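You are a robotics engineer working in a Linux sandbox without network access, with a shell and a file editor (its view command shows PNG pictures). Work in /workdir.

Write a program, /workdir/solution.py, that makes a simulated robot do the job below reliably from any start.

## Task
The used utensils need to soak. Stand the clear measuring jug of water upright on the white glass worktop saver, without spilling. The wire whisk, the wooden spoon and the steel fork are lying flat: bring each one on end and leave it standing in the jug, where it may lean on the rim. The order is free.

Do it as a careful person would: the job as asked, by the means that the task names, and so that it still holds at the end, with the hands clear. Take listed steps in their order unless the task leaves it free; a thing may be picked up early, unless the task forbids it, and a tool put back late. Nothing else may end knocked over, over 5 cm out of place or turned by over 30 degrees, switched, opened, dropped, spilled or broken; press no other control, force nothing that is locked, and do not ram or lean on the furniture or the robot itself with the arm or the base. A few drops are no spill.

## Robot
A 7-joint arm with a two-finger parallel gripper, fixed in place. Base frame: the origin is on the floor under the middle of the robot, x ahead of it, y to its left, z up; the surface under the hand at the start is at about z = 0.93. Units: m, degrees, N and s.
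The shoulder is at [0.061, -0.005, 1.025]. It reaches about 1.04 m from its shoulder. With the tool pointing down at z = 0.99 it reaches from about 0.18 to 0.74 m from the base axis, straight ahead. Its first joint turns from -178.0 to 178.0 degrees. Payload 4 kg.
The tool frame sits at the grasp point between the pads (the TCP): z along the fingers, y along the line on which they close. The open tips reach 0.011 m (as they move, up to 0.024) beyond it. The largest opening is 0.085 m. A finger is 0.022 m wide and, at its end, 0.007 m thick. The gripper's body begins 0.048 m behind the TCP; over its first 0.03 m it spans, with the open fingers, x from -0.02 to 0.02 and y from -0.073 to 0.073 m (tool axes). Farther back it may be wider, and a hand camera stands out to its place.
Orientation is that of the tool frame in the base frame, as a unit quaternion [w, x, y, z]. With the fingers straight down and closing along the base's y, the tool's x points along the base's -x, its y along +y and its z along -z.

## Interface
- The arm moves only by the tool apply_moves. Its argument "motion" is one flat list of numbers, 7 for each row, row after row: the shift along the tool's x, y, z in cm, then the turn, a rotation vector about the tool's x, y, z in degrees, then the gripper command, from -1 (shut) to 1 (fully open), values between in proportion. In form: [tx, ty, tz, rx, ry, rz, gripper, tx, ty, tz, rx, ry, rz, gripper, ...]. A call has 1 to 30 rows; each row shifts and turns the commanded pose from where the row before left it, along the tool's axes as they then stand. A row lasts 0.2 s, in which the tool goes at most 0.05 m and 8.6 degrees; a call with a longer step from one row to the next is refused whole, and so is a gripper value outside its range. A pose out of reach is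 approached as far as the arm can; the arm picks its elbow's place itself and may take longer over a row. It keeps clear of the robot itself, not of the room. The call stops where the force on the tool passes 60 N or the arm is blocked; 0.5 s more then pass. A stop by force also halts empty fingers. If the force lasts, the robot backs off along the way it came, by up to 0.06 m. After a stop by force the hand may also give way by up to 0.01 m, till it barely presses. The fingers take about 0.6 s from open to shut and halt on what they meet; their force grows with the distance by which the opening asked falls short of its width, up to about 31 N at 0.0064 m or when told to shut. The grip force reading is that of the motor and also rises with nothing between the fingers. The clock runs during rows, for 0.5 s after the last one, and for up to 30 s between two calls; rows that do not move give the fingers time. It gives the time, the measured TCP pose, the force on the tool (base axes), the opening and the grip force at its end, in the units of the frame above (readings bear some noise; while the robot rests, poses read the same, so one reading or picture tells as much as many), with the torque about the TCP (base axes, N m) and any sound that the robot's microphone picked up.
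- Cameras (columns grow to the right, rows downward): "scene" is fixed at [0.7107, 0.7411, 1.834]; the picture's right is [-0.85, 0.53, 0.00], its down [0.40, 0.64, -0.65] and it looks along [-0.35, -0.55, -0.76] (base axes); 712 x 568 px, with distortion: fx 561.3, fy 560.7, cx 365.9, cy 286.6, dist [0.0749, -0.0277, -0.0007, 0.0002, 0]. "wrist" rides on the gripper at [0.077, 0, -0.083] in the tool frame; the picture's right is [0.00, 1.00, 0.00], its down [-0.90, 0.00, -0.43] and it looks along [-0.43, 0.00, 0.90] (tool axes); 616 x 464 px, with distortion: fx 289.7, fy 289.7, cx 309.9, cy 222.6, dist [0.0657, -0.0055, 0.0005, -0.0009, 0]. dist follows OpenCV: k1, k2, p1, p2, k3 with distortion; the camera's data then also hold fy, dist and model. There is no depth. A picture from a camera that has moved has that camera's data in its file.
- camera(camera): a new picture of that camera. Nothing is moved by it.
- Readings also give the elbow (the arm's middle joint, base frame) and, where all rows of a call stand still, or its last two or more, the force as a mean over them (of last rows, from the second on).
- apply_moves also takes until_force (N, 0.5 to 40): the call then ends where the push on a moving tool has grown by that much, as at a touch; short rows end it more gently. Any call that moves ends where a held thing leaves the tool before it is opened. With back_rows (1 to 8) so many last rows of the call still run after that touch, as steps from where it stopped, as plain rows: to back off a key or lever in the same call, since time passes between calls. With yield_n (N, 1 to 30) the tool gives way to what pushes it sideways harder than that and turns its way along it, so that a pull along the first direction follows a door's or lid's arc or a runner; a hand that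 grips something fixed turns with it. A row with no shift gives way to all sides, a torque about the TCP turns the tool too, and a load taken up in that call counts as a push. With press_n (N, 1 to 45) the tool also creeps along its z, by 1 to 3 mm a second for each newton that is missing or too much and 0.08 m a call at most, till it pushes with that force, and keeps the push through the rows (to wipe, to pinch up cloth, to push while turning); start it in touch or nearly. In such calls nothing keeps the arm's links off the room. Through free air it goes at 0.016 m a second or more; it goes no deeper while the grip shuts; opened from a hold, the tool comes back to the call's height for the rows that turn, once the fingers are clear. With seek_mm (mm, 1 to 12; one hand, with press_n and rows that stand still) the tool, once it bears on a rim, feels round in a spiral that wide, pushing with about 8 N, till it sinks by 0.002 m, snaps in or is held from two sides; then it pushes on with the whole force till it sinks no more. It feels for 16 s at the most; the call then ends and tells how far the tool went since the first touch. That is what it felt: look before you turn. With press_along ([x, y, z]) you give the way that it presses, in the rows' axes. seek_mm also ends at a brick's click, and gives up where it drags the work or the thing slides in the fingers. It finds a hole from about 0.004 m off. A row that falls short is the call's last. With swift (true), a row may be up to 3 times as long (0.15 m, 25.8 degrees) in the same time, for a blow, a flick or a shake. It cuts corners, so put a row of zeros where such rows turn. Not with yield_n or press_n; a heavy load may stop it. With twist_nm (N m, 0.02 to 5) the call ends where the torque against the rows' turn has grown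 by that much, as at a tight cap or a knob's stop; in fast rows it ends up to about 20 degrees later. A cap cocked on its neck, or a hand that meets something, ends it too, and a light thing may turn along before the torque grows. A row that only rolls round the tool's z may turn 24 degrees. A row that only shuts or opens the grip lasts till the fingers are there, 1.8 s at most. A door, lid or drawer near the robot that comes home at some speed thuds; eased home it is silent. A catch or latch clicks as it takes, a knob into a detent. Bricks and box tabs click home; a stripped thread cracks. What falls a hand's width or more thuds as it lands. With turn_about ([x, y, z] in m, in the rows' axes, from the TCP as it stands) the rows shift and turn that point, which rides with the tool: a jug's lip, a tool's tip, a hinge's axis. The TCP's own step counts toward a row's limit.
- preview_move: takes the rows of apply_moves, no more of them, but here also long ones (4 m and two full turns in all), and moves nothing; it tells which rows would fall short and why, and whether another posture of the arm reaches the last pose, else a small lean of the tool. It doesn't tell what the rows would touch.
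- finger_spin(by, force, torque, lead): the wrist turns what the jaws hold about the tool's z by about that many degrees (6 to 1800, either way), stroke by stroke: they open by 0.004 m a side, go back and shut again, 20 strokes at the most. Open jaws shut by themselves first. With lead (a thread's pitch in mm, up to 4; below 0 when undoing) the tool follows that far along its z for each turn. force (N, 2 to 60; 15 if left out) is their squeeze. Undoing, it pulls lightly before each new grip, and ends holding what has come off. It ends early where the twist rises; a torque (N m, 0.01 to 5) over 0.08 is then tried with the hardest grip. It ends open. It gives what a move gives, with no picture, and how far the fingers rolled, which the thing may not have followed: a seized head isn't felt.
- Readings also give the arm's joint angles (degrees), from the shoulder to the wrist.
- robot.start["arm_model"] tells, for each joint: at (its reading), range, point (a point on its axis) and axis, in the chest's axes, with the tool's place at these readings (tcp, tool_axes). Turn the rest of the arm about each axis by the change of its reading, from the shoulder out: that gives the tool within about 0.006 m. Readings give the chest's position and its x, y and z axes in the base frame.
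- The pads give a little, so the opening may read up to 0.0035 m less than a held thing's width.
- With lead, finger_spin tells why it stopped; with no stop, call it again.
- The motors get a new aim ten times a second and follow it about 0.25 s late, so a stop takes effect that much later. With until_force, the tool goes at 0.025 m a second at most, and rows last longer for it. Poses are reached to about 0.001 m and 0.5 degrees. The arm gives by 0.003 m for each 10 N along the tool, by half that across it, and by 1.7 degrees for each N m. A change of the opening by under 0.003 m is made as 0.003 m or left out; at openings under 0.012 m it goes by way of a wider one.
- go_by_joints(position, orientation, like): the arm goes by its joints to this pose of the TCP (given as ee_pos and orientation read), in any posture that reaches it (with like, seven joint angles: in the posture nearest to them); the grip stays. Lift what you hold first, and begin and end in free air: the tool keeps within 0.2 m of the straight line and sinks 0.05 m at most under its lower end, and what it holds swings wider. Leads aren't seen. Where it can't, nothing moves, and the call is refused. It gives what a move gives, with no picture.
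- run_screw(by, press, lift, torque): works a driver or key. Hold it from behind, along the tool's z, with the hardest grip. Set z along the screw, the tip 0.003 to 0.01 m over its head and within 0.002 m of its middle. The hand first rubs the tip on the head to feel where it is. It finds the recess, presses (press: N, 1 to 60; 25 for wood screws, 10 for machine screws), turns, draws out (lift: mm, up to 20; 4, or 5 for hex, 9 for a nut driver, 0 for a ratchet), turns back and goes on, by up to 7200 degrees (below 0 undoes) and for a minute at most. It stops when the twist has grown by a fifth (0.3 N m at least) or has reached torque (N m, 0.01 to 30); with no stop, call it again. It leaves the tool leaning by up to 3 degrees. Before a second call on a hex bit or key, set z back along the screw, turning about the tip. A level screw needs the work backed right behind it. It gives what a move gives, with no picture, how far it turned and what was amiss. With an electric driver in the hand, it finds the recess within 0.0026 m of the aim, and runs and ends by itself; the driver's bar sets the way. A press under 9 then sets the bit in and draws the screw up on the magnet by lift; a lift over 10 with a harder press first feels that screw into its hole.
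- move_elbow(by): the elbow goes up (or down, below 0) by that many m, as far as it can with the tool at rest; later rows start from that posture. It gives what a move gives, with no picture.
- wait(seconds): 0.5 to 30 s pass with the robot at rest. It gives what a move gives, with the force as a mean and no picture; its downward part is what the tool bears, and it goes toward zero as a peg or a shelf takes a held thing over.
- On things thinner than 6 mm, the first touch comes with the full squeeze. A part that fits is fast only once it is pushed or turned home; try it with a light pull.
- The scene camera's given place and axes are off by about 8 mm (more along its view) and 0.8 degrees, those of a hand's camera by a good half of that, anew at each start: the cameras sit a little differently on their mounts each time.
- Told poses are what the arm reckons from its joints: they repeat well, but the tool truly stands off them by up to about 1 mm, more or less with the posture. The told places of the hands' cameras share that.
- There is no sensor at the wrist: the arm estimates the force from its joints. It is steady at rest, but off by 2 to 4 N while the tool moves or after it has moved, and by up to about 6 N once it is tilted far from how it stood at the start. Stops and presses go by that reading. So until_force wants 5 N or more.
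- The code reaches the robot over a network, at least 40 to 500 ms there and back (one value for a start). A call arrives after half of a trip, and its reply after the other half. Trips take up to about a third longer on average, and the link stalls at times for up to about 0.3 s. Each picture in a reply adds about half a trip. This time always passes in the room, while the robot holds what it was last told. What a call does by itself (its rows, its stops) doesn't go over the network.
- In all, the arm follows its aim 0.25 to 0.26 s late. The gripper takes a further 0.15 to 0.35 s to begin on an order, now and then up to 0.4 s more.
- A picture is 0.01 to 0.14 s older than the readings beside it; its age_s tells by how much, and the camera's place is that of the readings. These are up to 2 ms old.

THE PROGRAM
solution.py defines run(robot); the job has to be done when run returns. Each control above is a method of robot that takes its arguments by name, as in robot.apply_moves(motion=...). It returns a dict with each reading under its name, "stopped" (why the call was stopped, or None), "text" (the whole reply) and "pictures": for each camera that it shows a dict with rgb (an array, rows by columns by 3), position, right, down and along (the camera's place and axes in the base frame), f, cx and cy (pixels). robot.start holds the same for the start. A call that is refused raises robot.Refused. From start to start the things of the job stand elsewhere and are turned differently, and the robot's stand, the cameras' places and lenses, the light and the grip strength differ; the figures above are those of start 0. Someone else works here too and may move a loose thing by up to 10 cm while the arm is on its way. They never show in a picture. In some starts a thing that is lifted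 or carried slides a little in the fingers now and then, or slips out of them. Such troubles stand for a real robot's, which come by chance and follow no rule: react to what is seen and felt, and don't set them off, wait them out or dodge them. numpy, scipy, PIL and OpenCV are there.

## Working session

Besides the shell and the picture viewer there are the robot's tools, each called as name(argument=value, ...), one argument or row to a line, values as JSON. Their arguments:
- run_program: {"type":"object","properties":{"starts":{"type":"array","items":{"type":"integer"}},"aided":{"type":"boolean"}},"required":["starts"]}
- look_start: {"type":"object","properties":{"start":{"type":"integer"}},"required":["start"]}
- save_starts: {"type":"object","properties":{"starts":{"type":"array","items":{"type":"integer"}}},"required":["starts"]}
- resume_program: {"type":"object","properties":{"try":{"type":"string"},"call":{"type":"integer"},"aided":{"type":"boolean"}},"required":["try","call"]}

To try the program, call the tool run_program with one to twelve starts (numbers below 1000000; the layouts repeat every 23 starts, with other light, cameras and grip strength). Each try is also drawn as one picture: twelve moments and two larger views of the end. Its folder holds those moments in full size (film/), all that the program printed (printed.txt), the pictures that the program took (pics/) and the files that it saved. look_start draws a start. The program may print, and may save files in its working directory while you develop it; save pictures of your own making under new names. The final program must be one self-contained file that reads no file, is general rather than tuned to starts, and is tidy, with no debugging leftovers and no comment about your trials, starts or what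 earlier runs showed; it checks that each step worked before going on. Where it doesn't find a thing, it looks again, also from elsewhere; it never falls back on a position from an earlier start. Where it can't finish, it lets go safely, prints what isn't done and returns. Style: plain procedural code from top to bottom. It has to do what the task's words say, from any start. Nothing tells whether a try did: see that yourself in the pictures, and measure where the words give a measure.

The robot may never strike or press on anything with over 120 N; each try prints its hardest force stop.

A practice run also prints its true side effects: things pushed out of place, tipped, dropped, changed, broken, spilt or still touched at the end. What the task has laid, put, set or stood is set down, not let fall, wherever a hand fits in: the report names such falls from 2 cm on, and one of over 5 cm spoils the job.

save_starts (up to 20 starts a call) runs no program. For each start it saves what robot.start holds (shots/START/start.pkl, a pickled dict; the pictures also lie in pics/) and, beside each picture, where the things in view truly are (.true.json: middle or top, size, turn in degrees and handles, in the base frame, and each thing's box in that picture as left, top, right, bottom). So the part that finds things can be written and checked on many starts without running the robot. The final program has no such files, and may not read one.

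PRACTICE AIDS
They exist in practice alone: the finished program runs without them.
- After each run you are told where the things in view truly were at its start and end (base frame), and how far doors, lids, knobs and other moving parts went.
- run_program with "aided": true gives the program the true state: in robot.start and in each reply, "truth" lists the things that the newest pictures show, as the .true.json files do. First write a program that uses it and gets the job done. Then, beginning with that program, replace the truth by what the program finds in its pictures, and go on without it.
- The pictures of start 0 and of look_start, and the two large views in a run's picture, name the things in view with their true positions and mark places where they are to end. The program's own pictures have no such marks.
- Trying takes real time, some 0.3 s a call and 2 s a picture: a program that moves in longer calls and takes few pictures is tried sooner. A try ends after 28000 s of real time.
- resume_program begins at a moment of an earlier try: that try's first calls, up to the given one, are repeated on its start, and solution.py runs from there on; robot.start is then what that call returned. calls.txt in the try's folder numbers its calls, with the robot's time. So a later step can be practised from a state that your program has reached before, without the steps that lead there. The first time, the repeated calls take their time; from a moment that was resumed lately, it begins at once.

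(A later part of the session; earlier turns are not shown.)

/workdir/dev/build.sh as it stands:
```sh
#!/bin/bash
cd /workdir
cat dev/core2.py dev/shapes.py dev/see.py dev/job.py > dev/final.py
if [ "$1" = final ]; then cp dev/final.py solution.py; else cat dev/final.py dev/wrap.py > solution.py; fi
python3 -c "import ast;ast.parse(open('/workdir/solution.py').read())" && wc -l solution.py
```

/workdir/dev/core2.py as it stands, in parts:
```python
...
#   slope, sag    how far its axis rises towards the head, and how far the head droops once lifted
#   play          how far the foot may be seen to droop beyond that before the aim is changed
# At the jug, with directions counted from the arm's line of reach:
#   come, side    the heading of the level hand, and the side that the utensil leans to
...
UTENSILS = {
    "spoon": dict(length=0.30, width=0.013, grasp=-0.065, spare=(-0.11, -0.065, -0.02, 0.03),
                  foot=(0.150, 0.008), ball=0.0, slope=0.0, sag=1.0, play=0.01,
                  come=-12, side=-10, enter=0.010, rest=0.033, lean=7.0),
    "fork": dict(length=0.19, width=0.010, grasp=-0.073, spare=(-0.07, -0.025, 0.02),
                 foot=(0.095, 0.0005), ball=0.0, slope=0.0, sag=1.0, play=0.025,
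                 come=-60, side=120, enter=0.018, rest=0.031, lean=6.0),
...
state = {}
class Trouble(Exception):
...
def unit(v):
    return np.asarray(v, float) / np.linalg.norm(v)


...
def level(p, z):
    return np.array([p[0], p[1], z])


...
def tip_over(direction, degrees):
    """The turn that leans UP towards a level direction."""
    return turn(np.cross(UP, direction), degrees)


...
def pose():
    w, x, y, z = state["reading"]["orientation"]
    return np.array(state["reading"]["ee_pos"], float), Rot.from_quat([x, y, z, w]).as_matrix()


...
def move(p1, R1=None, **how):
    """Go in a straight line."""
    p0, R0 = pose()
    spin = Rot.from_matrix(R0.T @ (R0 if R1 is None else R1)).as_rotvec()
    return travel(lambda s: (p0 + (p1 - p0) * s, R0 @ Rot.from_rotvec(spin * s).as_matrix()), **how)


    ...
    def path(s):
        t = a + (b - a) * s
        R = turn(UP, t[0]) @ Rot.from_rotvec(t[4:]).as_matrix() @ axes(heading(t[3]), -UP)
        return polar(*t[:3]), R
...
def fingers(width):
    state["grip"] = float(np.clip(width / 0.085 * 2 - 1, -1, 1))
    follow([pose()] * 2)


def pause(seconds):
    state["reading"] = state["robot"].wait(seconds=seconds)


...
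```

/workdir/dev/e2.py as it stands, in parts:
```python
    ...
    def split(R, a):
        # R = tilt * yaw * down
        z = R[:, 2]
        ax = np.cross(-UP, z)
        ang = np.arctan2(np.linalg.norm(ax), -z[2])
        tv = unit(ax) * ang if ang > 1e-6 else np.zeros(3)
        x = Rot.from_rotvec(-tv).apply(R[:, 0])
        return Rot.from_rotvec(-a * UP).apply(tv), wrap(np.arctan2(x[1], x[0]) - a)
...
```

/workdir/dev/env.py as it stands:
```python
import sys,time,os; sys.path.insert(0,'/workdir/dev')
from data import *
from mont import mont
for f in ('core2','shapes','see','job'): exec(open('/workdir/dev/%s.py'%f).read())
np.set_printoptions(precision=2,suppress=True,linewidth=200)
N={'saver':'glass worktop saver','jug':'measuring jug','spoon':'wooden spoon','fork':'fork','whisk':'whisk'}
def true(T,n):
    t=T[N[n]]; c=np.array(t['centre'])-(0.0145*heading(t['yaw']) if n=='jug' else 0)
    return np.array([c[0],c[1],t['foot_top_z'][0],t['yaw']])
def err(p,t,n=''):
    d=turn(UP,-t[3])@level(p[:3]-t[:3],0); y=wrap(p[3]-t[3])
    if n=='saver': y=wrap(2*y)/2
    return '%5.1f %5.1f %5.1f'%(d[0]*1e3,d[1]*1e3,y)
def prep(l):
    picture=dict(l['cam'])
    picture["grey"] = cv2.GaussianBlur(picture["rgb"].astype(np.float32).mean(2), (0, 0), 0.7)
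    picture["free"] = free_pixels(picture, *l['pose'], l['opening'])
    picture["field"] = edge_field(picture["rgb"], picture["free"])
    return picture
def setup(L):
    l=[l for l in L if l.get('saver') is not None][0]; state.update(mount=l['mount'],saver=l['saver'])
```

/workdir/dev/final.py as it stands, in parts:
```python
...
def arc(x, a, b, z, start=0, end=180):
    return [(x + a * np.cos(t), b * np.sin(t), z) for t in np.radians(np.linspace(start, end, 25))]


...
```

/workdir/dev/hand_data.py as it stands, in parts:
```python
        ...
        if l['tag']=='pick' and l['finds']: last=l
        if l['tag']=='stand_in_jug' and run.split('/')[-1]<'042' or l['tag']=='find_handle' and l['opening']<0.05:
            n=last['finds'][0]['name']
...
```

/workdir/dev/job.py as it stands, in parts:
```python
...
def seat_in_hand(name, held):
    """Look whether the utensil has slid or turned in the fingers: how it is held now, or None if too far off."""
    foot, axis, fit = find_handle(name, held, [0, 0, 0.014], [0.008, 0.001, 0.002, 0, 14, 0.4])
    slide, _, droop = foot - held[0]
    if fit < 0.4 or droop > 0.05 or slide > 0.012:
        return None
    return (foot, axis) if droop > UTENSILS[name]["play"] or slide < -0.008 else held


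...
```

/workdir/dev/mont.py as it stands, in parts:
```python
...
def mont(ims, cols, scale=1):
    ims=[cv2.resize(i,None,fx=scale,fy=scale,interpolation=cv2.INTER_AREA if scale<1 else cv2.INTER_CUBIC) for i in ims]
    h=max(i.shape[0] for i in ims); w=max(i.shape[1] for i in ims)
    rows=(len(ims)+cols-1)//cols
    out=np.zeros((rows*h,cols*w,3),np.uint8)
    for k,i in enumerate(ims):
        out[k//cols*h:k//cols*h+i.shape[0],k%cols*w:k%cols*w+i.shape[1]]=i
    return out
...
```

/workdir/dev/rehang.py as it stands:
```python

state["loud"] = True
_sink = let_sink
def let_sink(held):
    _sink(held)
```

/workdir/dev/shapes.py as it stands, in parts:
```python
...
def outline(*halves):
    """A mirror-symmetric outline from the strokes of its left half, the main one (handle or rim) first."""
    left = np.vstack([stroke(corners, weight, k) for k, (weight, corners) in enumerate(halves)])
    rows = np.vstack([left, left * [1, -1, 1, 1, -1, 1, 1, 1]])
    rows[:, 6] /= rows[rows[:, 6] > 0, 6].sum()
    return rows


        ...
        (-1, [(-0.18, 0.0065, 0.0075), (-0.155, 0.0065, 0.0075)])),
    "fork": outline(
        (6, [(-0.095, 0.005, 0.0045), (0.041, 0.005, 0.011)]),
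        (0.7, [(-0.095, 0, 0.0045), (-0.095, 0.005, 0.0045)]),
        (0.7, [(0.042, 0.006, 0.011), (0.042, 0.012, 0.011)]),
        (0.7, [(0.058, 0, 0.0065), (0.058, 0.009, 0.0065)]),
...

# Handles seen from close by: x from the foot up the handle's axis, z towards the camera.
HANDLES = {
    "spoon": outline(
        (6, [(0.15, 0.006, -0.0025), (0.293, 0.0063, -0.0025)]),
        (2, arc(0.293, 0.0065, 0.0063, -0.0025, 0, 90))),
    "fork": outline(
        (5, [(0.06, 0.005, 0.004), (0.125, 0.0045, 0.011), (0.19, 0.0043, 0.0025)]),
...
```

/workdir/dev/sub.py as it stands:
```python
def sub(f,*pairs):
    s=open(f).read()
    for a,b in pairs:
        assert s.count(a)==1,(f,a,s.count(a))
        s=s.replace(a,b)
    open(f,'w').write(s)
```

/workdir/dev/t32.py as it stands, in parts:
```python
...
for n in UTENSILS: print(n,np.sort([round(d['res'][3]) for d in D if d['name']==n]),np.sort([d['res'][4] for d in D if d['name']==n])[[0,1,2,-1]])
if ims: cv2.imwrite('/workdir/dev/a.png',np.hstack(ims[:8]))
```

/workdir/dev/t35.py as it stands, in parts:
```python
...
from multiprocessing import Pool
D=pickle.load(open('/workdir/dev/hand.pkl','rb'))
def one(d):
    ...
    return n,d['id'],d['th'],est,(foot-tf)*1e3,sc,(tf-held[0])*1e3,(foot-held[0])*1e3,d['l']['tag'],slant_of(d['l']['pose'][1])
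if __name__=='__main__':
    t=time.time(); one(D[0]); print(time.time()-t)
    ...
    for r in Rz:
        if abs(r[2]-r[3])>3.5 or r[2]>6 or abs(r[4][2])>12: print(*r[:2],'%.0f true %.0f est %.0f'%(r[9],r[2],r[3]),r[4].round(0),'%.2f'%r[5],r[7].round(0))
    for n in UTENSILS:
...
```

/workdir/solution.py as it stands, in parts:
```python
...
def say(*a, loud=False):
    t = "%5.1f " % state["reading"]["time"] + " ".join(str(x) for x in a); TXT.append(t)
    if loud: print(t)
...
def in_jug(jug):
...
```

```bash
cd /workdir; python3 dev/hand_data.py | cut -c1-20 && cat > dev/t37.py <<'E'
exec(open('/workdir/dev/t35.py').read().split("if __name__")[0])
ims=[]
for d in D:
    if d['l']['tag']!='find_handle' or d['name'] not in sys.argv: continue
    r=one(d); n=d['name']; print(*r[:2],'true %.0f est %.0f'%(r[2],r[3]),r[4].round(0),'%.2f'%r[5])
    im=d['l']['cam']['rgb'][:,:,::-1].copy(); im=(255*(im/255.)**0.7).astype(np.uint8); im=cv2.resize(im,None,fx=2,fy=2,interpolation=cv2.INTER_CUBIC)
    im=im[200 if n!='spoon' else 0:,510:730].copy(); cv2.putText(im,d['id']+' %d/%d'%(d['th'],r[3]),(5,20),0,.6,(0,255,255),2); ims.append(im)
cv2.imwrite('/workdir/dev/a.png',mont(ims[-8:],8))
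E
python3 dev/t37.py spoon whisk; python3 dev/t37.py fork; grep -n -A14 "497.5 < stand" runs/042_start103/trace.txt | cut -c1-150; grep -A14 "^2[0-9][0-9].* 49[78]\.[0-9]" runs/042_start103/calls.txt | cut -c1-200 | head -20
```

```text
169
spoon 60 [-65.  -0. 
fork 52 [-73.   0.  
whisk 57 [-85.   0. 
spoon 042_103#20 true 23 est 20 [-4. -1. -9.] 0.60
spoon 042_103#28 true 13 est 12 [-0. -0. -3.] 0.65
whisk 042_103#44 true 18 est 19 [2. 7. 2.] 0.55
whisk 042_103#52 true 6 est 8 [ 1. -7.  6.] 0.51
spoon 042_112#20 true 23 est 24 [ 1. -0.  4.] 0.56
spoon 042_112#28 true 11 est 6 [ -4.  -0. -19.] 0.67
whisk 042_112#60 true 9 est 10 [-0. -1.  3.] 0.50
spoon 042_113#16 true 23 est 22 [-3.  1. -6.] 0.62
spoon 042_113#24 true 10 est 7 [ -2.   0. -10.] 0.66
whisk 042_113#52 true 19 est 20 [2. 0. 4.] 0.45
whisk 042_113#60 true 8 est 8 [ 0. -1.  2.] 0.54
spoon 042_114#32 true 1 est -6 [  2.   1. -23.] 0.61
whisk 042_114#74 true 2 est 2 [1. 3. 0.] 0.49
fork 042_103#36 true 9 est 11 [ 5. -2.  6.] 0.65
fork 042_112#52 true 4 est 18 [16. -0. 39.] 0.70
fork 042_113#36 true -0 est -3 [-1. -0. -7.] 0.61
fork 042_113#44 true 0 est -3 [-0. -0. -9.] 0.61
fork 042_114#46 true 7 est 19 [13. -1. 32.] 0.66
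fork 042_114#54 true 3 est 7 [ 6.  0. 12.] 0.70
106:497.5 < stand_in_jug whisk False [0.526 0.118 1.366] open 0.0197
107-497.5     q [  48    5   -7   99   92   86 -104]
108-513.0 laid whisk [-19.  14. 133.] [0.897, 0.997]
109-525.4 locate jug check_jug #46 0.44 next 0.00 err 2.2 -3.3 99.7 
110-538.0 locate whisk survey #48 0.71 next 0.39 err -5.4 -7.5 5.4 
111-538.0 > pick whisk call 243
112-546.2 locate whisk pick #49 0.65 next 0.36 err -0.5 -6.4 4.9 
113-555.5 < pick whisk True [0.543 0.158 0.954] open 0.02
114-555.5     q [ 18  31   0  81   0  68 -75]
115-555.5 > stand_in_jug whisk call 252
116-565.0 > lift  call 256
117-567.5 < lift  True [0.555 0.124 1.05 ] open 0.02
118-567.5     q [  6  32  -2  64 -11  90 -65]
119-572.4 locate jug stand_in_jug #51 0.49 next 0.25 err 0.4 -3.0 -1.0 
120-576.3 seat whisk #52 foot [ 0.  1. 24.] fit 0.50 true centre [0. 2. 9.]
223 497.5 s wait
224 497.6 s camera
225 501.8 s apply_moves
226 503.6 s apply_moves
227 511.4 s apply_moves
228 513.0 s apply_moves
229 514.0 s apply_moves
230 517.6 s go_by_joints
231 519.3 s apply_moves
232 520.4 s wait
233 520.5 s camera
234 524.3 s apply_moves
235 525.4 s wait
236 525.5 s camera
237 532.8 s go_by_joints
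238 533.6 s apply_moves
```

View /workdir/dev/a.png

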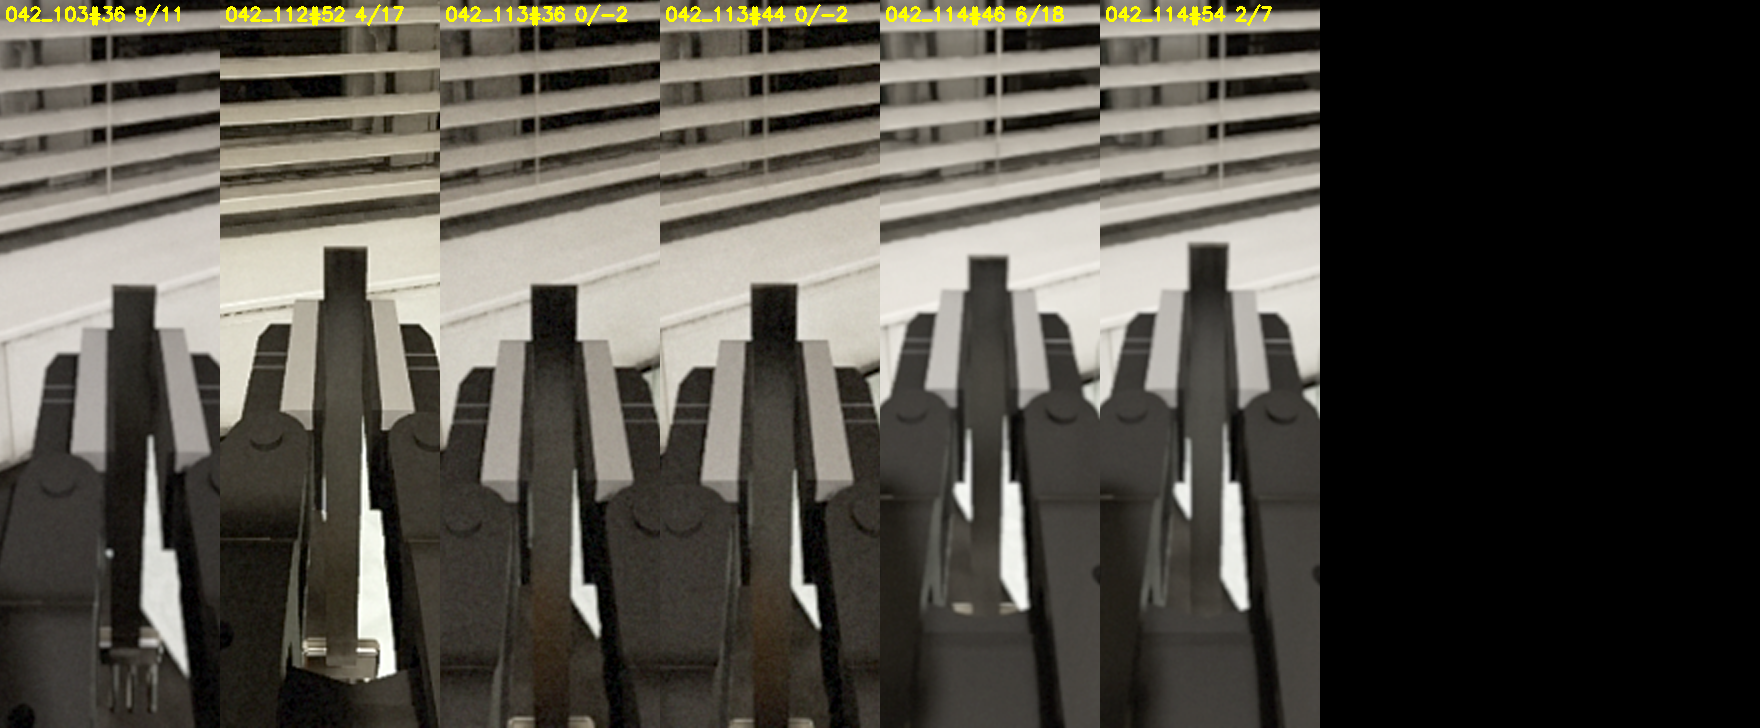

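```bash
cd /workdir && python3 dev/t37.py spoon
```

```text
spoon 042_103#20 true 23 est 20 [-4. -1. -9.] 0.60
spoon 042_103#28 true 13 est 12 [-0. -0. -3.] 0.65
spoon 042_112#20 true 23 est 24 [ 1. -0.  4.] 0.56
spoon 042_112#28 true 11 est 6 [ -4.  -0. -19.] 0.67
spoon 042_113#16 true 23 est 22 [-3.  1. -6.] 0.62
spoon 042_113#24 true 10 est 7 [ -2.   0. -10.] 0.66
spoon 042_114#32 true 1 est -6 [  2.   1. -23.] 0.61
```

View /workdir/dev/a.png

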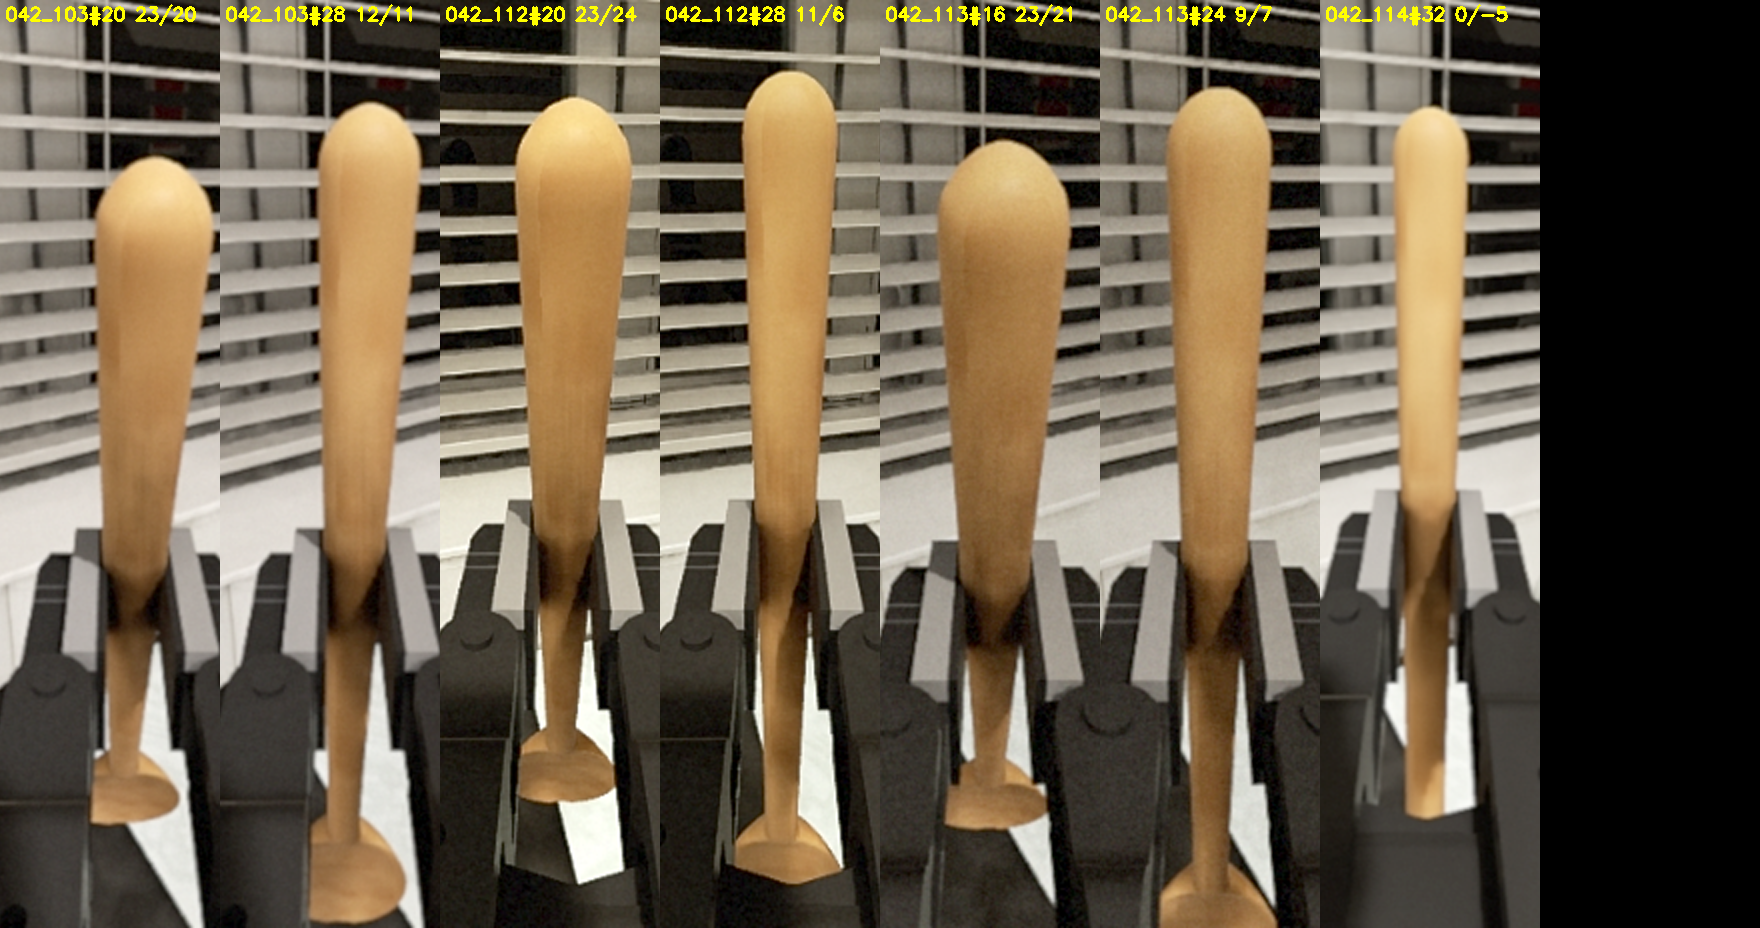

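```bash
cd /workdir && python3 - <<'E'
import sys; sys.path.insert(0,'dev')
from sub import sub
sub('dev/shapes.py',('''    "fork": outline(
        (5, [(0.06, 0.005, 0.004), (0.125, 0.0045, 0.011), (0.19, 0.0043, 0.0025)]),
        (2, [(0.19, 0, 0.0025), (0.19, 0.005, 0.0025)])),
''',''),("# Handles seen from close by: x from the foot up the handle's axis, z towards the camera.","# The round handles, seen from close by: x from the foot up the handle's axis, z towards the camera."))
sub('dev/core2.py',(" play=0.01,\n                  come=-12","\n                  come=-12"),(" play=0.025,",""),(" play=0.01,",""),("#   play          how far the foot may be seen to droop beyond that before the aim is changed\n",""))
sub('dev/job.py',('''    """Look whether the utensil has slid or turned in the fingers: how it is held now, or None if too far off."""
''','''    """Look whether a round handle has slid or turned in the fingers: how it is held now, or None if too far off."""
    if name not in HANDLES:
        return held
'''),('droop > UTENSILS[name]["play"]','droop > 0.01'))
open('dev/rehang.py','w').write('''
state["loud"] = True
_sink = let_sink
def let_sink(held):
    p, R = pose(); _sink(held)
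    for lean in (16, 20, 18):
        move(p + R @ [0.02, 0, 0.02], R, step=0.004); fingers(0)
        rim = p + R @ [-0.077, 0, 0.0]; side = unit(level(R[:, 0], 0)); Q = tip_over(side, lean); q = pose()[0] + R[:, 0] * 0.015
        move(rim + Q @ (q - rim), Q @ R, step=0.003, until_force=8); fingers(0.085); pause(1.5)
        move(p, R, step=0.004); say("forced", in_jug(state["jug"]).split("|")[-1], loud=True)
        _sink(held)
''')
E
sed -i "s/if d\['l'\]\['tag'\]!='find_handle'/if d['name']=='fork' or d['l']['tag']!='find_handle'/" dev/t37.py; sed -i "s/^D=pickle.load(open('\/workdir\/dev\/hand.pkl','rb'))/D=[d for d in pickle.load(open('\/workdir\/dev\/hand.pkl','rb')) if d['name']!='fork']/" dev/t35.py
dev/build.sh && cat dev/rehang.py >> solution.py
```

```text
1091 solution.py
```

run_program(
  starts=[111,122,125],
  aided=true,
)

```text
start 111: the program ran to its end; ended at 518 s after 223 calls; force stops 0; side effects: none; picture: runs/043_start111/film.png
truly, at the start (base frame, m): measuring jug middle [0.434, -0.139, 1.002], turned 87.0 degrees; glass worktop saver middle [0.718, -0.175, 0.933], turned -179.0 degrees; whisk middle [0.453, 0.136, 0.957], turned -3.0 degrees; wooden spoon middle [0.41, 0.301, 0.938], turned 168.0 degrees; fork middle [0.448, 0.514, 0.935], turned 178.0 degrees; upper microwave door middle [0.564, -0.516, 1.314], turned to 0.0 degrees (shut 0.0, open 100.0); lower microwave door middle [0.525, -0.513, 1.062], turned to 0.0 degrees (shut 0.0, open 100.0)
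truly, at the end (base frame, m): measuring jug middle [0.729, -0.163, 1.009], turned 39.0 degrees; glass worktop saver middle [0.718, -0.175, 0.933], turned -179.0 degrees; whisk middle [0.738, -0.146, 1.064], turned -132.0 degrees; wooden spoon middle [0.762, -0.197, 1.088], turned 145.0 degrees; fork middle [0.705, -0.127, 1.035], turned -75.0 degrees
truly, parts that move: upper microwave door turns from 0 (shut) to 100 (open) degrees: 0 at the start, 0 to 0 on the way, 0 at the end; lower microwave door turns from 0 (shut) to 100 (open) degrees: 0 at the start, 0 to 0 on the way, 0 at the end; upper microwave timer dial turns from 0 (shut) to 300 (open) degrees: 0 at the start, 0 to 0 on the way, 0 at the end; lower microwave power dial turns from 0 (shut) to 180 (open) degrees: 180 at the start, 180 to 180 on the way, 180 at the end; lower microwave timer dial turns from 0 (shut) to 300 (open) degrees: 0 at the start, 0 to 0 on the way, 0 at the end; blind slat turns from -2 (shut) to 62 (open) degrees: 0 at the start, 0 to 0 on the way, 0 at the end; blind slat turns from -2 (shut) to 62 (open) degrees: 0 at the start, 0 to 0 on the way, 0 at the end; blind slat turns from -2 (shut) to 62 (open) degrees: 0 at the start, 0 to 0 on the way, 0 at the end
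137.3 < pick spoon False [0.472 0.287 0.99 ] open 0.0853
The spoon could not be gripped where seen.
186.5 seat spoon #20 foot [  2.   0. -18.] fit 0.66 true centre [-0. -0.  1.]
405.6 hang fit 0.62 lean 30  wh r34 a67 z-11..267 L33
421.9 forced  wh r35 a72 z-12..267 L32
431.9 hang fit 0.42 lean 32  wh r35 a72 z-12..267 L32
449.2 forced  wh r34 a64 z-12..268 L33
459.1 hang fit 0.62 lean 31  wh r34 a64 z-12..268 L33
475.9 forced  wh r34 a69 z-12..267 L33
485.9 hang fit 0.55 lean 31  wh r34 a69 z-12..267 L33
Done: the jug is on the saver with all three utensils in it.
512.0 END  | sp r50 a-13 z2..300 L12 | fo r49 a120 z3..192 | wh r34 a69 z-12..267 L33

start 122: the program ran to its end; ended at 489 s after 225 calls; force stops 0; side effects: none; picture: runs/043_start122/film.png
truly, at the start (base frame, m): measuring jug middle [0.31, -0.082, 1.002], turned 172.0 degrees; glass worktop saver middle [0.65, -0.158, 0.933], turned -7.0 degrees; whisk middle [0.45, 0.15, 0.957], turned 180.0 degrees; wooden spoon middle [0.349, 0.297, 0.938], turned -162.0 degrees; fork middle [0.26, 0.491, 0.935], turned -74.0 degrees
truly, at the end (base frame, m): measuring jug middle [0.662, -0.147, 1.009], turned 39.0 degrees; glass worktop saver middle [0.65, -0.158, 0.933], turned -7.0 degrees; whisk middle [0.672, -0.129, 1.064], turned -132.0 degrees; wooden spoon middle [0.696, -0.178, 1.088], turned 146.0 degrees; fork middle [0.637, -0.109, 1.035], turned -74.0 degrees
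truly, parts that move: upper microwave door turns from 0 (shut) to 100 (open) degrees: 0 at the start, 0 to 0 on the way, 0 at the end; lower microwave door turns from 0 (shut) to 100 (open) degrees: 0 at the start, 0 to 0 on the way, 0 at the end; lower microwave power dial turns from 0 (shut) to 180 (open) degrees: 180 at the start, 180 to 180 on the way, 180 at the end; blind slat turns from -2 (shut) to 62 (open) degrees: 0 at the start, 0 to 0 on the way, 0 at the end; blind slat turns from -2 (shut) to 62 (open) degrees: 0 at the start, 0 to 0 on the way, 0 at the end; blind slat turns from -2 (shut) to 62 (open) degrees: 0 at the start, 0 to 0 on the way, 0 at the end; blind slat turns from -2 (shut) to 62 (open) degrees: 0 at the start, 0 to 0 on the way, 0 at the end; blind slat turns from -2 (shut) to 62 (open) degrees: 0 at the start, 0 to 0 on the way, 0 at the end
148.7 seat spoon #16 foot [  1.  -1. -19.] fit 0.66 true centre [ 1. -0.  1.]
223.0 < pick fork False [0.239 0.562 0.989] open 0.0851
The fork could not be gripped where seen.
381.3 hang fit 0.63 lean 31  wh r34 a64 z-12..268 L32
396.7 forced  wh r34 a67 z-13..267 L32
406.2 hang fit 0.60 lean 31  wh r34 a67 z-13..267 L32
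422.4 forced  wh r34 a67 z-12..268 L33
431.9 hang fit 0.63 lean 31  wh r34 a67 z-12..268 L33
447.6 forced  wh r35 a68 z-13..267 L32
457.1 hang fit 0.59 lean 31  wh r35 a68 z-13..267 L32
Done: the jug is on the saver with all three utensils in it.
483.4 END  | sp r50 a-10 z2..301 L11 | fo r50 a121 z3..193 | wh r35 a68 z-13..267 L32

start 125: the program ran to its end; ended at 483 s after 209 calls; force stops 0; side effects: none; picture: runs/043_start125/film.png
truly, at the start (base frame, m): measuring jug middle [0.315, 0.031, 1.002], turned -90.0 degrees; glass worktop saver middle [0.641, -0.133, 0.933], turned -177.0 degrees; whisk middle [0.466, 0.219, 0.957], turned 8.0 degrees; wooden spoon middle [0.535, 0.336, 0.938], turned -175.0 degrees; fork middle [0.491, 0.515, 0.935], turned 146.0 degrees
truly, at the end (base frame, m): measuring jug middle [0.656, -0.125, 1.009], turned 43.0 degrees; glass worktop saver middle [0.641, -0.133, 0.933], turned -177.0 degrees; whisk middle [0.667, -0.11, 1.065], turned -131.0 degrees; wooden spoon middle [0.692, -0.156, 1.088], turned 163.0 degrees; fork middle [0.633, -0.088, 1.035], turned -73.0 degrees
truly, parts that move: upper microwave door turns from 0 (shut) to 100 (open) degrees: 0 at the start, 0 to 0 on the way, 0 at the end; lower microwave door turns from 0 (shut) to 100 (open) degrees: 0 at the start, 0 to 0 on the way, 0 at the end; lower microwave power dial turns from 0 (shut) to 180 (open) degrees: 180 at the start, 180 to 180 on the way, 180 at the end; lower microwave timer dial turns from 0 (shut) to 300 (open) degrees: 0 at the start, 0 to 0 on the way, 0 at the end; blind slat turns from -2 (shut) to 62 (open) degrees: 0 at the start, 0 to 0 on the way, 0 at the end; blind slat turns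 from -2 (shut) to 62 (open) degrees: 0 at the start, 0 to 0 on the way, 0 at the end; blind slat turns from -2 (shut) to 62 (open) degrees: 0 at the start, 0 to 0 on the way, 0 at the end; blind slat turns from -2 (shut) to 62 (open) degrees: 0 at the start, 0 to 0 on the way, 0 at the end
340.5 seat whisk #31 foot [1. 0. 1.] fit 0.49 true centre [-1.  0.  2.]
373.8 hang fit 0.54 lean 31  wh r36 a75 z-13..267 L32
389.5 forced  wh r34 a67 z-12..268 L32
399.2 hang fit 0.67 lean 30  wh r34 a67 z-12..268 L32
415.0 forced  wh r37 a78 z-15..269 L31
424.8 hang fit 0.53 lean 31  wh r37 a78 z-15..269 L31
441.0 forced  wh r34 a67 z-12..268 L32
450.7 hang fit 0.68 lean 30  wh r34 a67 z-12..268 L32
Done: the jug is on the saver with all three utensils in it.
477.3 END  | sp r49 a-9 z2..300 L10 | fo r52 a119 z3..193 | wh r34 a67 z-12..268 L32
```

```bash
cd /workdir && cat > dev/rehang.py <<'E'

state["loud"] = True
_sink = let_sink
def let_sink(held):
    p, R = pose(); _sink(held)
    for k in range(3):
        move(p + R @ [0.02, 0, 0.012], R, step=0.004); fingers(0); move(p + R @ [0.03, 0, 0.0], R, step=0.004)
        for w in np.arange(0.026, 0.086, 0.006): fingers(w)
        fingers(0.085); move(p, R, step=0.002); say("forced", in_jug(state["jug"]).split("|")[-1], loud=True)
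        _sink(held)
E
python3 dev/hand_data.py >/dev/null; for z in "0.006 0.0063" "0.0058 0.006" "0.0058 0.0058"; do set -- $z; sed -i -E "s/\(6, \[\(0.15, [0-9.]+, -0.0025\), \(0.293, [0-9.]+, -0.0025\)\]\)/(6, [(0.15, $1, -0.0025), (0.293, $2, -0.0025)])/; s/arc\(0.293, 0.0065, [0-9.]+, -0.0025/arc(0.293, 0.0065, $2, -0.0025/" dev/shapes.py; python3 dev/t37.py spoon | awk '{printf "%s/%s(%s) ", $4,$6,$NF} END{print ""}'; done
```

```text
23/20(0.60) 13/12(0.65) 23/24(0.56) 11/6(0.67) 23/22(0.62) 10/7(0.66) 1/-6(0.61) 1/-4(0.68) 1/-5(0.68) 3/-1(0.63) 
23/22(0.58) 13/13(0.63) 23/24(0.54) 11/8(0.64) 23/23(0.59) 10/11(0.66) 1/0(0.61) 1/4(0.67) 1/-3(0.66) 3/1(0.62) 
23/22(0.57) 13/13(0.61) 23/25(0.53) 11/9(0.61) 23/24(0.56) 10/13(0.65) 1/6(0.61) 1/4(0.67) 1/1(0.66) 3/4(0.61) 
```

```bash
cd /workdir && set -- 0.0059 0.0061; sed -i -E "s/\(6, \[\(0.15, [0-9.]+, -0.0025\), \(0.293, [0-9.]+, -0.0025\)\]\)/(6, [(0.15, $1, -0.0025), (0.293, $2, -0.0025)])/; s/arc\(0.293, 0.0065, [0-9.]+, -0.0025/arc(0.293, 0.0065, $2, -0.0025/" dev/shapes.py; sed -i 's/droop > 0.01 or/droop > 0.015 or/' dev/job.py; python3 dev/t37.py spoon | awk '{printf "%s/%s(%s) ", $4,$6,$NF} END{print ""}'; python3 dev/t37.py whisk | awk '{printf "%s/%s(%s) ", $4,$6,$NF} END{print ""}'; dev/build.sh && cat dev/rehang.py >> solution.py
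```

```text
23/22(0.58) 13/12(0.64) 23/23(0.55) 11/7(0.65) 23/22(0.60) 10/10(0.66) 1/-2(0.61) 1/-4(0.67) 1/-4(0.67) 3/1(0.63) 
18/19(0.55) 6/8(0.51) 9/10(0.50) 19/20(0.45) 8/8(0.54) 2/2(0.49) -0/-0(0.59) 1/0(0.57) 1/1(0.49) 
1091 solution.py
```

run_program(
  starts=[126,127,128],
  aided=true,
)

```text
start 126: the program ran to its end; ended at 671 s after 272 calls; force stops 0; side effects: none; picture: runs/044_start126/film.png
truly, at the start (base frame, m): measuring jug middle [0.416, -0.139, 1.002], turned -71.0 degrees; glass worktop saver middle [0.718, -0.225, 0.933], turned -179.0 degrees; whisk middle [0.449, 0.079, 0.957], turned -178.0 degrees; wooden spoon middle [0.508, 0.265, 0.938], turned -14.0 degrees; fork middle [0.384, 0.575, 0.935], turned 2.0 degrees
truly, at the end (base frame, m): measuring jug middle [0.714, -0.214, 1.009], turned 35.0 degrees; glass worktop saver middle [0.718, -0.225, 0.933], turned -179.0 degrees; whisk middle [0.724, -0.205, 1.068], turned -143.0 degrees; wooden spoon middle [0.745, -0.25, 1.088], turned 145.0 degrees; fork middle [0.697, -0.181, 1.033], turned -88.0 degrees
truly, parts that move: upper microwave door turns from 0 (shut) to 100 (open) degrees: 0 at the start, 0 to 0 on the way, 0 at the end; lower microwave door turns from 0 (shut) to 100 (open) degrees: 0 at the start, 0 to 0 on the way, 0 at the end; lower microwave power dial turns from 0 (shut) to 180 (open) degrees: 180 at the start, 180 to 180 on the way, 180 at the end; blind slat turns from -2 (shut) to 62 (open) degrees: 0 at the start, 0 to 0 on the way, 0 at the end; blind slat turns from -2 (shut) to 62 (open) degrees: 0 at the start, 0 to 0 on the way, 0 at the end; blind slat turns from -2 (shut) to 62 (open) degrees: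 0 at the start, 0 to 0 on the way, 0 at the end; blind slat turns from -2 (shut) to 62 (open) degrees: 0 at the start, 0 to 0 on the way, 0 at the end; blind slat turns from -2 (shut) to 62 (open) degrees: 0 at the start, 0 to 0 on the way, 0 at the end
379.3 STOP : the held thing left the tool; th [0.528 0.113 1.043]
381.2 < stand_in_jug whisk False [0.528 0.113 1.043] open 0.0
The whisk slipped out of the fingers.
449.4 seat whisk #37 foot [-0. -2.  5.] fit 0.47 true centre [1. 0. 2.]
486.2 hang fit 0.64 lean 31  wh r34 a66 z-12..268 L32
516.7 forced  wh r34 a74 z-12..267 L33
527.2 hang fit 0.52 lean 8  wh r34 a74 z-12..267 L33
557.9 forced  wh r37 a92 z-16..268 L30
568.5 hang fit 0.47 lean 37  wh r37 a92 z-16..268 L30
598.3 forced  wh r34 a99 z-13..267 L32
608.8 hang fit 0.54 lean 38  wh r34 a99 z-13..267 L32
The whisk hangs on the rim and is set down anew.
634.6 hang fit 0.60 lean 31  wh r26 a62 z-14..275 L36
Done: the jug is on the saver with all three utensils in it.
664.0 END  | sp r49 a-15 z2..300 L10 | fo r42 a120 z3..189 | wh r26 a62 z-14..275 L36

start 127: the program ran to its end; ended at 695 s after 325 calls; force stops 0; side effects: none; picture: runs/044_start127/film.png
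truly, at the start (base frame, m): measuring jug middle [0.392, -0.059, 1.002], turned -43.0 degrees; glass worktop saver middle [0.718, -0.175, 0.933], turned -179.0 degrees; whisk middle [0.556, 0.216, 0.957], turned -3.0 degrees; wooden spoon middle [0.415, 0.341, 0.938], turned -160.0 degrees; fork middle [0.453, 0.482, 0.935], turned -20.0 degrees; upper microwave door middle [0.564, -0.517, 1.314], turned to 0.0 degrees (shut 0.0, open 100.0)
truly, at the end (base frame, m): measuring jug middle [0.728, -0.169, 1.009], turned 39.0 degrees; glass worktop saver middle [0.718, -0.175, 0.933], turned -179.0 degrees; whisk middle [0.735, -0.153, 1.067], turned -131.0 degrees; wooden spoon middle [0.762, -0.202, 1.088], turned 149.0 degrees; fork middle [0.706, -0.133, 1.035], turned -74.0 degrees
truly, parts that move: upper microwave door turns from 0 (shut) to 100 (open) degrees: 0 at the start, 0 to 0 on the way, 0 at the end; lower microwave door turns from 0 (shut) to 100 (open) degrees: 0 at the start, 0 to 0 on the way, 0 at the end; lower microwave power dial turns from 0 (shut) to 180 (open) degrees: 180 at the start, 180 to 180 on the way, 180 at the end; lower microwave timer dial turns from 0 (shut) to 300 (open) degrees: 0 at the start, 0 to 0 on the way, 0 at the end; blind slat turns from -2 (shut) to 62 (open) degrees: 0 at the start, 0 to 0 on the way, 0 at the end; blind slat turns from -2 (shut) to 62 (open) degrees: 0 at the start, 0 to 0 on the way, 0 at the end; blind slat turns from -2 (shut) to 62 (open) degrees: 0 at the start, 0 to 0 on the way, 0 at the end; blind slat turns from -2 (shut) to 62 (open) degrees: 0 at the start, 0 to 0 on the way, 0 at the end
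138.6 < pick spoon False [0.476 0.362 0.989] open 0.0851
The spoon could not be gripped where seen.
188.2 seat spoon #20 foot [  2.   1. -18.] fit 0.64 true centre [-0.  1.  1.]
269.9 STOP : the held thing left the tool; th [0.47  0.417 1.053]
271.2 < stand_in_jug fork False [0.47  0.417 1.053] open 0.0
The fork slipped out of the fingers.
411.5 STOP : the held thing left the tool; th [0.465 0.214 0.977]
412.4 < stand_in_jug whisk False [0.465 0.214 0.977] open 0.0
The whisk slipped out of the fingers.
512.8 hang fit 0.64 lean 31  wh r34 a67 z-12..268 L33
538.5 forced  wh r44 a72 z15..288 L44
548.1 hang fit 0.61 lean 45  wh r44 a72 z15..288 L44
The whisk hangs on the rim and is set down anew.
570.6 hang fit 0.62 lean 31  wh r30 a64 z-16..275 L35
596.6 forced  wh r45 a73 z17..289 L44
606.2 hang fit 0.60 lean 44  wh r45 a73 z17..289 L44
The whisk hangs on the rim and is set down anew.
628.4 hang fit 0.61 lean 31  wh r30 a64 z-15..274 L35
653.9 forced  wh r31 a74 z-15..274 L34
663.5 hang fit 0.60 lean 31  wh r31 a74 z-15..274 L34
Done: the jug is on the saver with all three utensils in it.
688.9 END  | sp r48 a-12 z2..300 L11 | fo r48 a121 z3..192 | wh r31 a74 z-15..274 L34

start 128: the program ran to its end; ended at 695 s after 287 calls; force stops 0; side effects: none; picture: runs/044_start128/film.png
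truly, at the start (base frame, m): measuring jug middle [0.337, -0.105, 1.002], turned 125.0 degrees; glass worktop saver middle [0.718, -0.175, 0.933], turned -179.0 degrees; whisk middle [0.433, 0.156, 0.957], turned 17.0 degrees; wooden spoon middle [0.379, 0.332, 0.938], turned -9.0 degrees; fork middle [0.477, 0.461, 0.935], turned -22.0 degrees
truly, at the end (base frame, m): measuring jug middle [0.728, -0.165, 1.009], turned 40.0 degrees; glass worktop saver middle [0.718, -0.175, 0.933], turned -179.0 degrees; whisk middle [0.738, -0.153, 1.067], turned -136.0 degrees; wooden spoon middle [0.762, -0.199, 1.088], turned 145.0 degrees; fork middle [0.707, -0.131, 1.034], turned -84.0 degrees
truly, parts that move: upper microwave door turns from 0 (shut) to 100 (open) degrees: 0 at the start, 0 to 0 on the way, 0 at the end; lower microwave door turns from 0 (shut) to 100 (open) degrees: 0 at the start, 0 to 0 on the way, 0 at the end; lower microwave power dial turns from 0 (shut) to 180 (open) degrees: 180 at the start, 180 to 180 on the way, 180 at the end; lower microwave timer dial turns from 0 (shut) to 300 (open) degrees: 0 at the start, 0 to 0 on the way, 0 at the end; blind slat turns from -2 (shut) to 62 (open) degrees: 0 at the start, 0 to 0 on the way, 0 at the end; blind slat turns from -2 (shut) to 62 (open) degrees: 0 at the start, 0 to 0 on the way, 0 at the end; blind slat turns from -2 (shut) to 62 (open) degrees: 0 at the start, 0 to 0 on the way, 0 at the end; blind slat turns from -2 (shut) to 62 (open) degrees: 0 at the start, 0 to 0 on the way, 0 at the end
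172.9 seat spoon #16 foot [-0.  1. 18.] fit 0.63 true centre [-0. -0. 11.]
251.1 < pick fork False [0.41  0.488 0.989] open 0.0851
The fork could not be gripped where seen.
404.9 seat whisk #35 foot [ 1.  0. 14.] fit 0.53 true centre [ 1. -1.  8.]
442.9 hang fit 0.67 lean 31  wh r34 a66 z-12..267 L32
471.8 forced  wh r37 a87 z-16..268 L30
482.0 hang fit 0.48 lean 41  wh r37 a87 z-16..268 L30
The whisk hangs on the rim and is set down anew.
508.0 hang fit 0.54 lean 30  wh r36 a73 z-14..269 L31
537.4 forced  wh r37 a90 z-16..268 L30
547.7 hang fit 0.54 lean 41  wh r37 a90 z-16..268 L30
The whisk hangs on the rim and is set down anew.
572.3 hang fit 0.50 lean 48  wh r48 a76 z20..281 L41
The whisk hangs on the rim and is set down anew.
596.8 hang fit 0.62 lean 31  wh r30 a60 z-16..274 L35
626.1 forced  wh r33 a90 z-11..268 L33
636.4 hang fit 0.52 lean 41  wh r33 a90 z-11..268 L33
The whisk hangs on the rim and is set down anew.
659.9 hang fit 0.68 lean 31  wh r30 a61 z-16..275 L35
Done: the jug is on the saver with all three utensils in it.
688.8 END  | sp r51 a-14 z2..301 L10 | fo r45 a118 z3..191 | wh r30 a61 z-16..275 L35
```

```bash
cd /workdir; python3 dev/hand_data.py >/dev/null; cat > dev/t38.py <<'E'
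exec(open('/workdir/dev/t35.py').read().split("if __name__")[0])
X=[d for d in D if d['name']=='spoon' and (d['l']['tag']=='find_handle' or d['th']>4)]
base=lambda r0,r1: [(6,[(0.15,r0,-0.0025),(0.293,r1,-0.0025)]),(2,arc(0.293,0.0065,r1,-0.0025,0,90))]
print(' '.join('%4.0f'%d['th'] for d in X))
for lab,h in (('plain',base(.0058,.006)),('bowl',base(.0058,.006)+[(2,arc(0.042,0.043,0.0245,0.0,20,170))]),('bowl z',base(.0058,.006)+[(2,arc(0.042,0.043,0.0245,0.003,20,170))]),('long',[(6,[(0.09,0.005,-0.0025),(0.15,0.0056,-0.0025),(0.293,0.006,-0.0025)]),base(0,.006)[1]])):
    HANDLES['spoon']=outline(*h); r=[one(d) for d in X]
    print(' '.join('%4.0f'%(x[3]-x[2]) for x in r),lab,'min fit %.2f'%sorted(x[5] for x in r)[1],flush=True)
E
time python3 dev/t38.py
```

```text
   7   64   10    5   15   24   12   15   24   11   23   13   23   11   23   10    1    1    1    3    1    1    8
   2  -64   -5   -1    2   -3    0    0   -1   -1   -1    0    1   -4   -1    1   -1    3   -4   -1    2    1    1 plain min fit 0.54
   6  -45   -1   -1   -1   -1    0   -1   -1    0   -1   -0   -0    3   -1    1    6    3   -0    0    4    1    1 bowl min fit 0.51
   8  -52   -1   -2   -0   -1    2    0   -1    1   -0    0    0    3    0    2    6    3   -0    1    5    1    2 bowl z min fit 0.51
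   1  -54    0   -1   -1   -2    0   -1   -1   -0    1    1    1   -1    1    2    8   -2   -1   -1    1    0    1 long min fit 0.59
real	2m22.446s
user	3m21.260s
sys	0m10.323s
```

```bash
cd /workdir && set -- 0.0058 0.006; sed -i -E "s/\(6, \[\(0.15, [0-9.]+, -0.0025\), \(0.293, [0-9.]+, -0.0025\)\]\)/(6, [(0.15, $1, -0.0025), (0.293, $2, -0.0025)])/; s/arc\(0.293, 0.0065, [0-9.]+, -0.0025/arc(0.293, 0.0065, $2, -0.0025/" dev/shapes.py; tail -16 dev/shapes.py; dev/build.sh; cp dev/final.py dev/final_v2.py
```

```text
def ring(x, r, start, end):
    return [(x, r * np.sin(t), r * np.cos(t)) for t in np.radians(np.linspace(start, end, 13))]


# The round handles, seen from close by: x from the foot up the handle's axis, z towards the camera.
HANDLES = {
    "spoon": outline(
        (6, [(0.15, 0.0058, -0.0025), (0.293, 0.006, -0.0025)]),
        (2, arc(0.293, 0.0065, 0.006, -0.0025, 0, 90))),
    "whisk": outline(
        (4, [(0.128, 0.0088, 0), (0.16, 0.0098, 0), (0.226, 0.0102, 0)]),
        (1, ring(0.23, 0.01, 90, 180)),
        (1, ring(0.2295, 0.008, 0, 90)),
        (2, ring(0.1212, 0.009, 0, 80)))}
1091 solution.py
```

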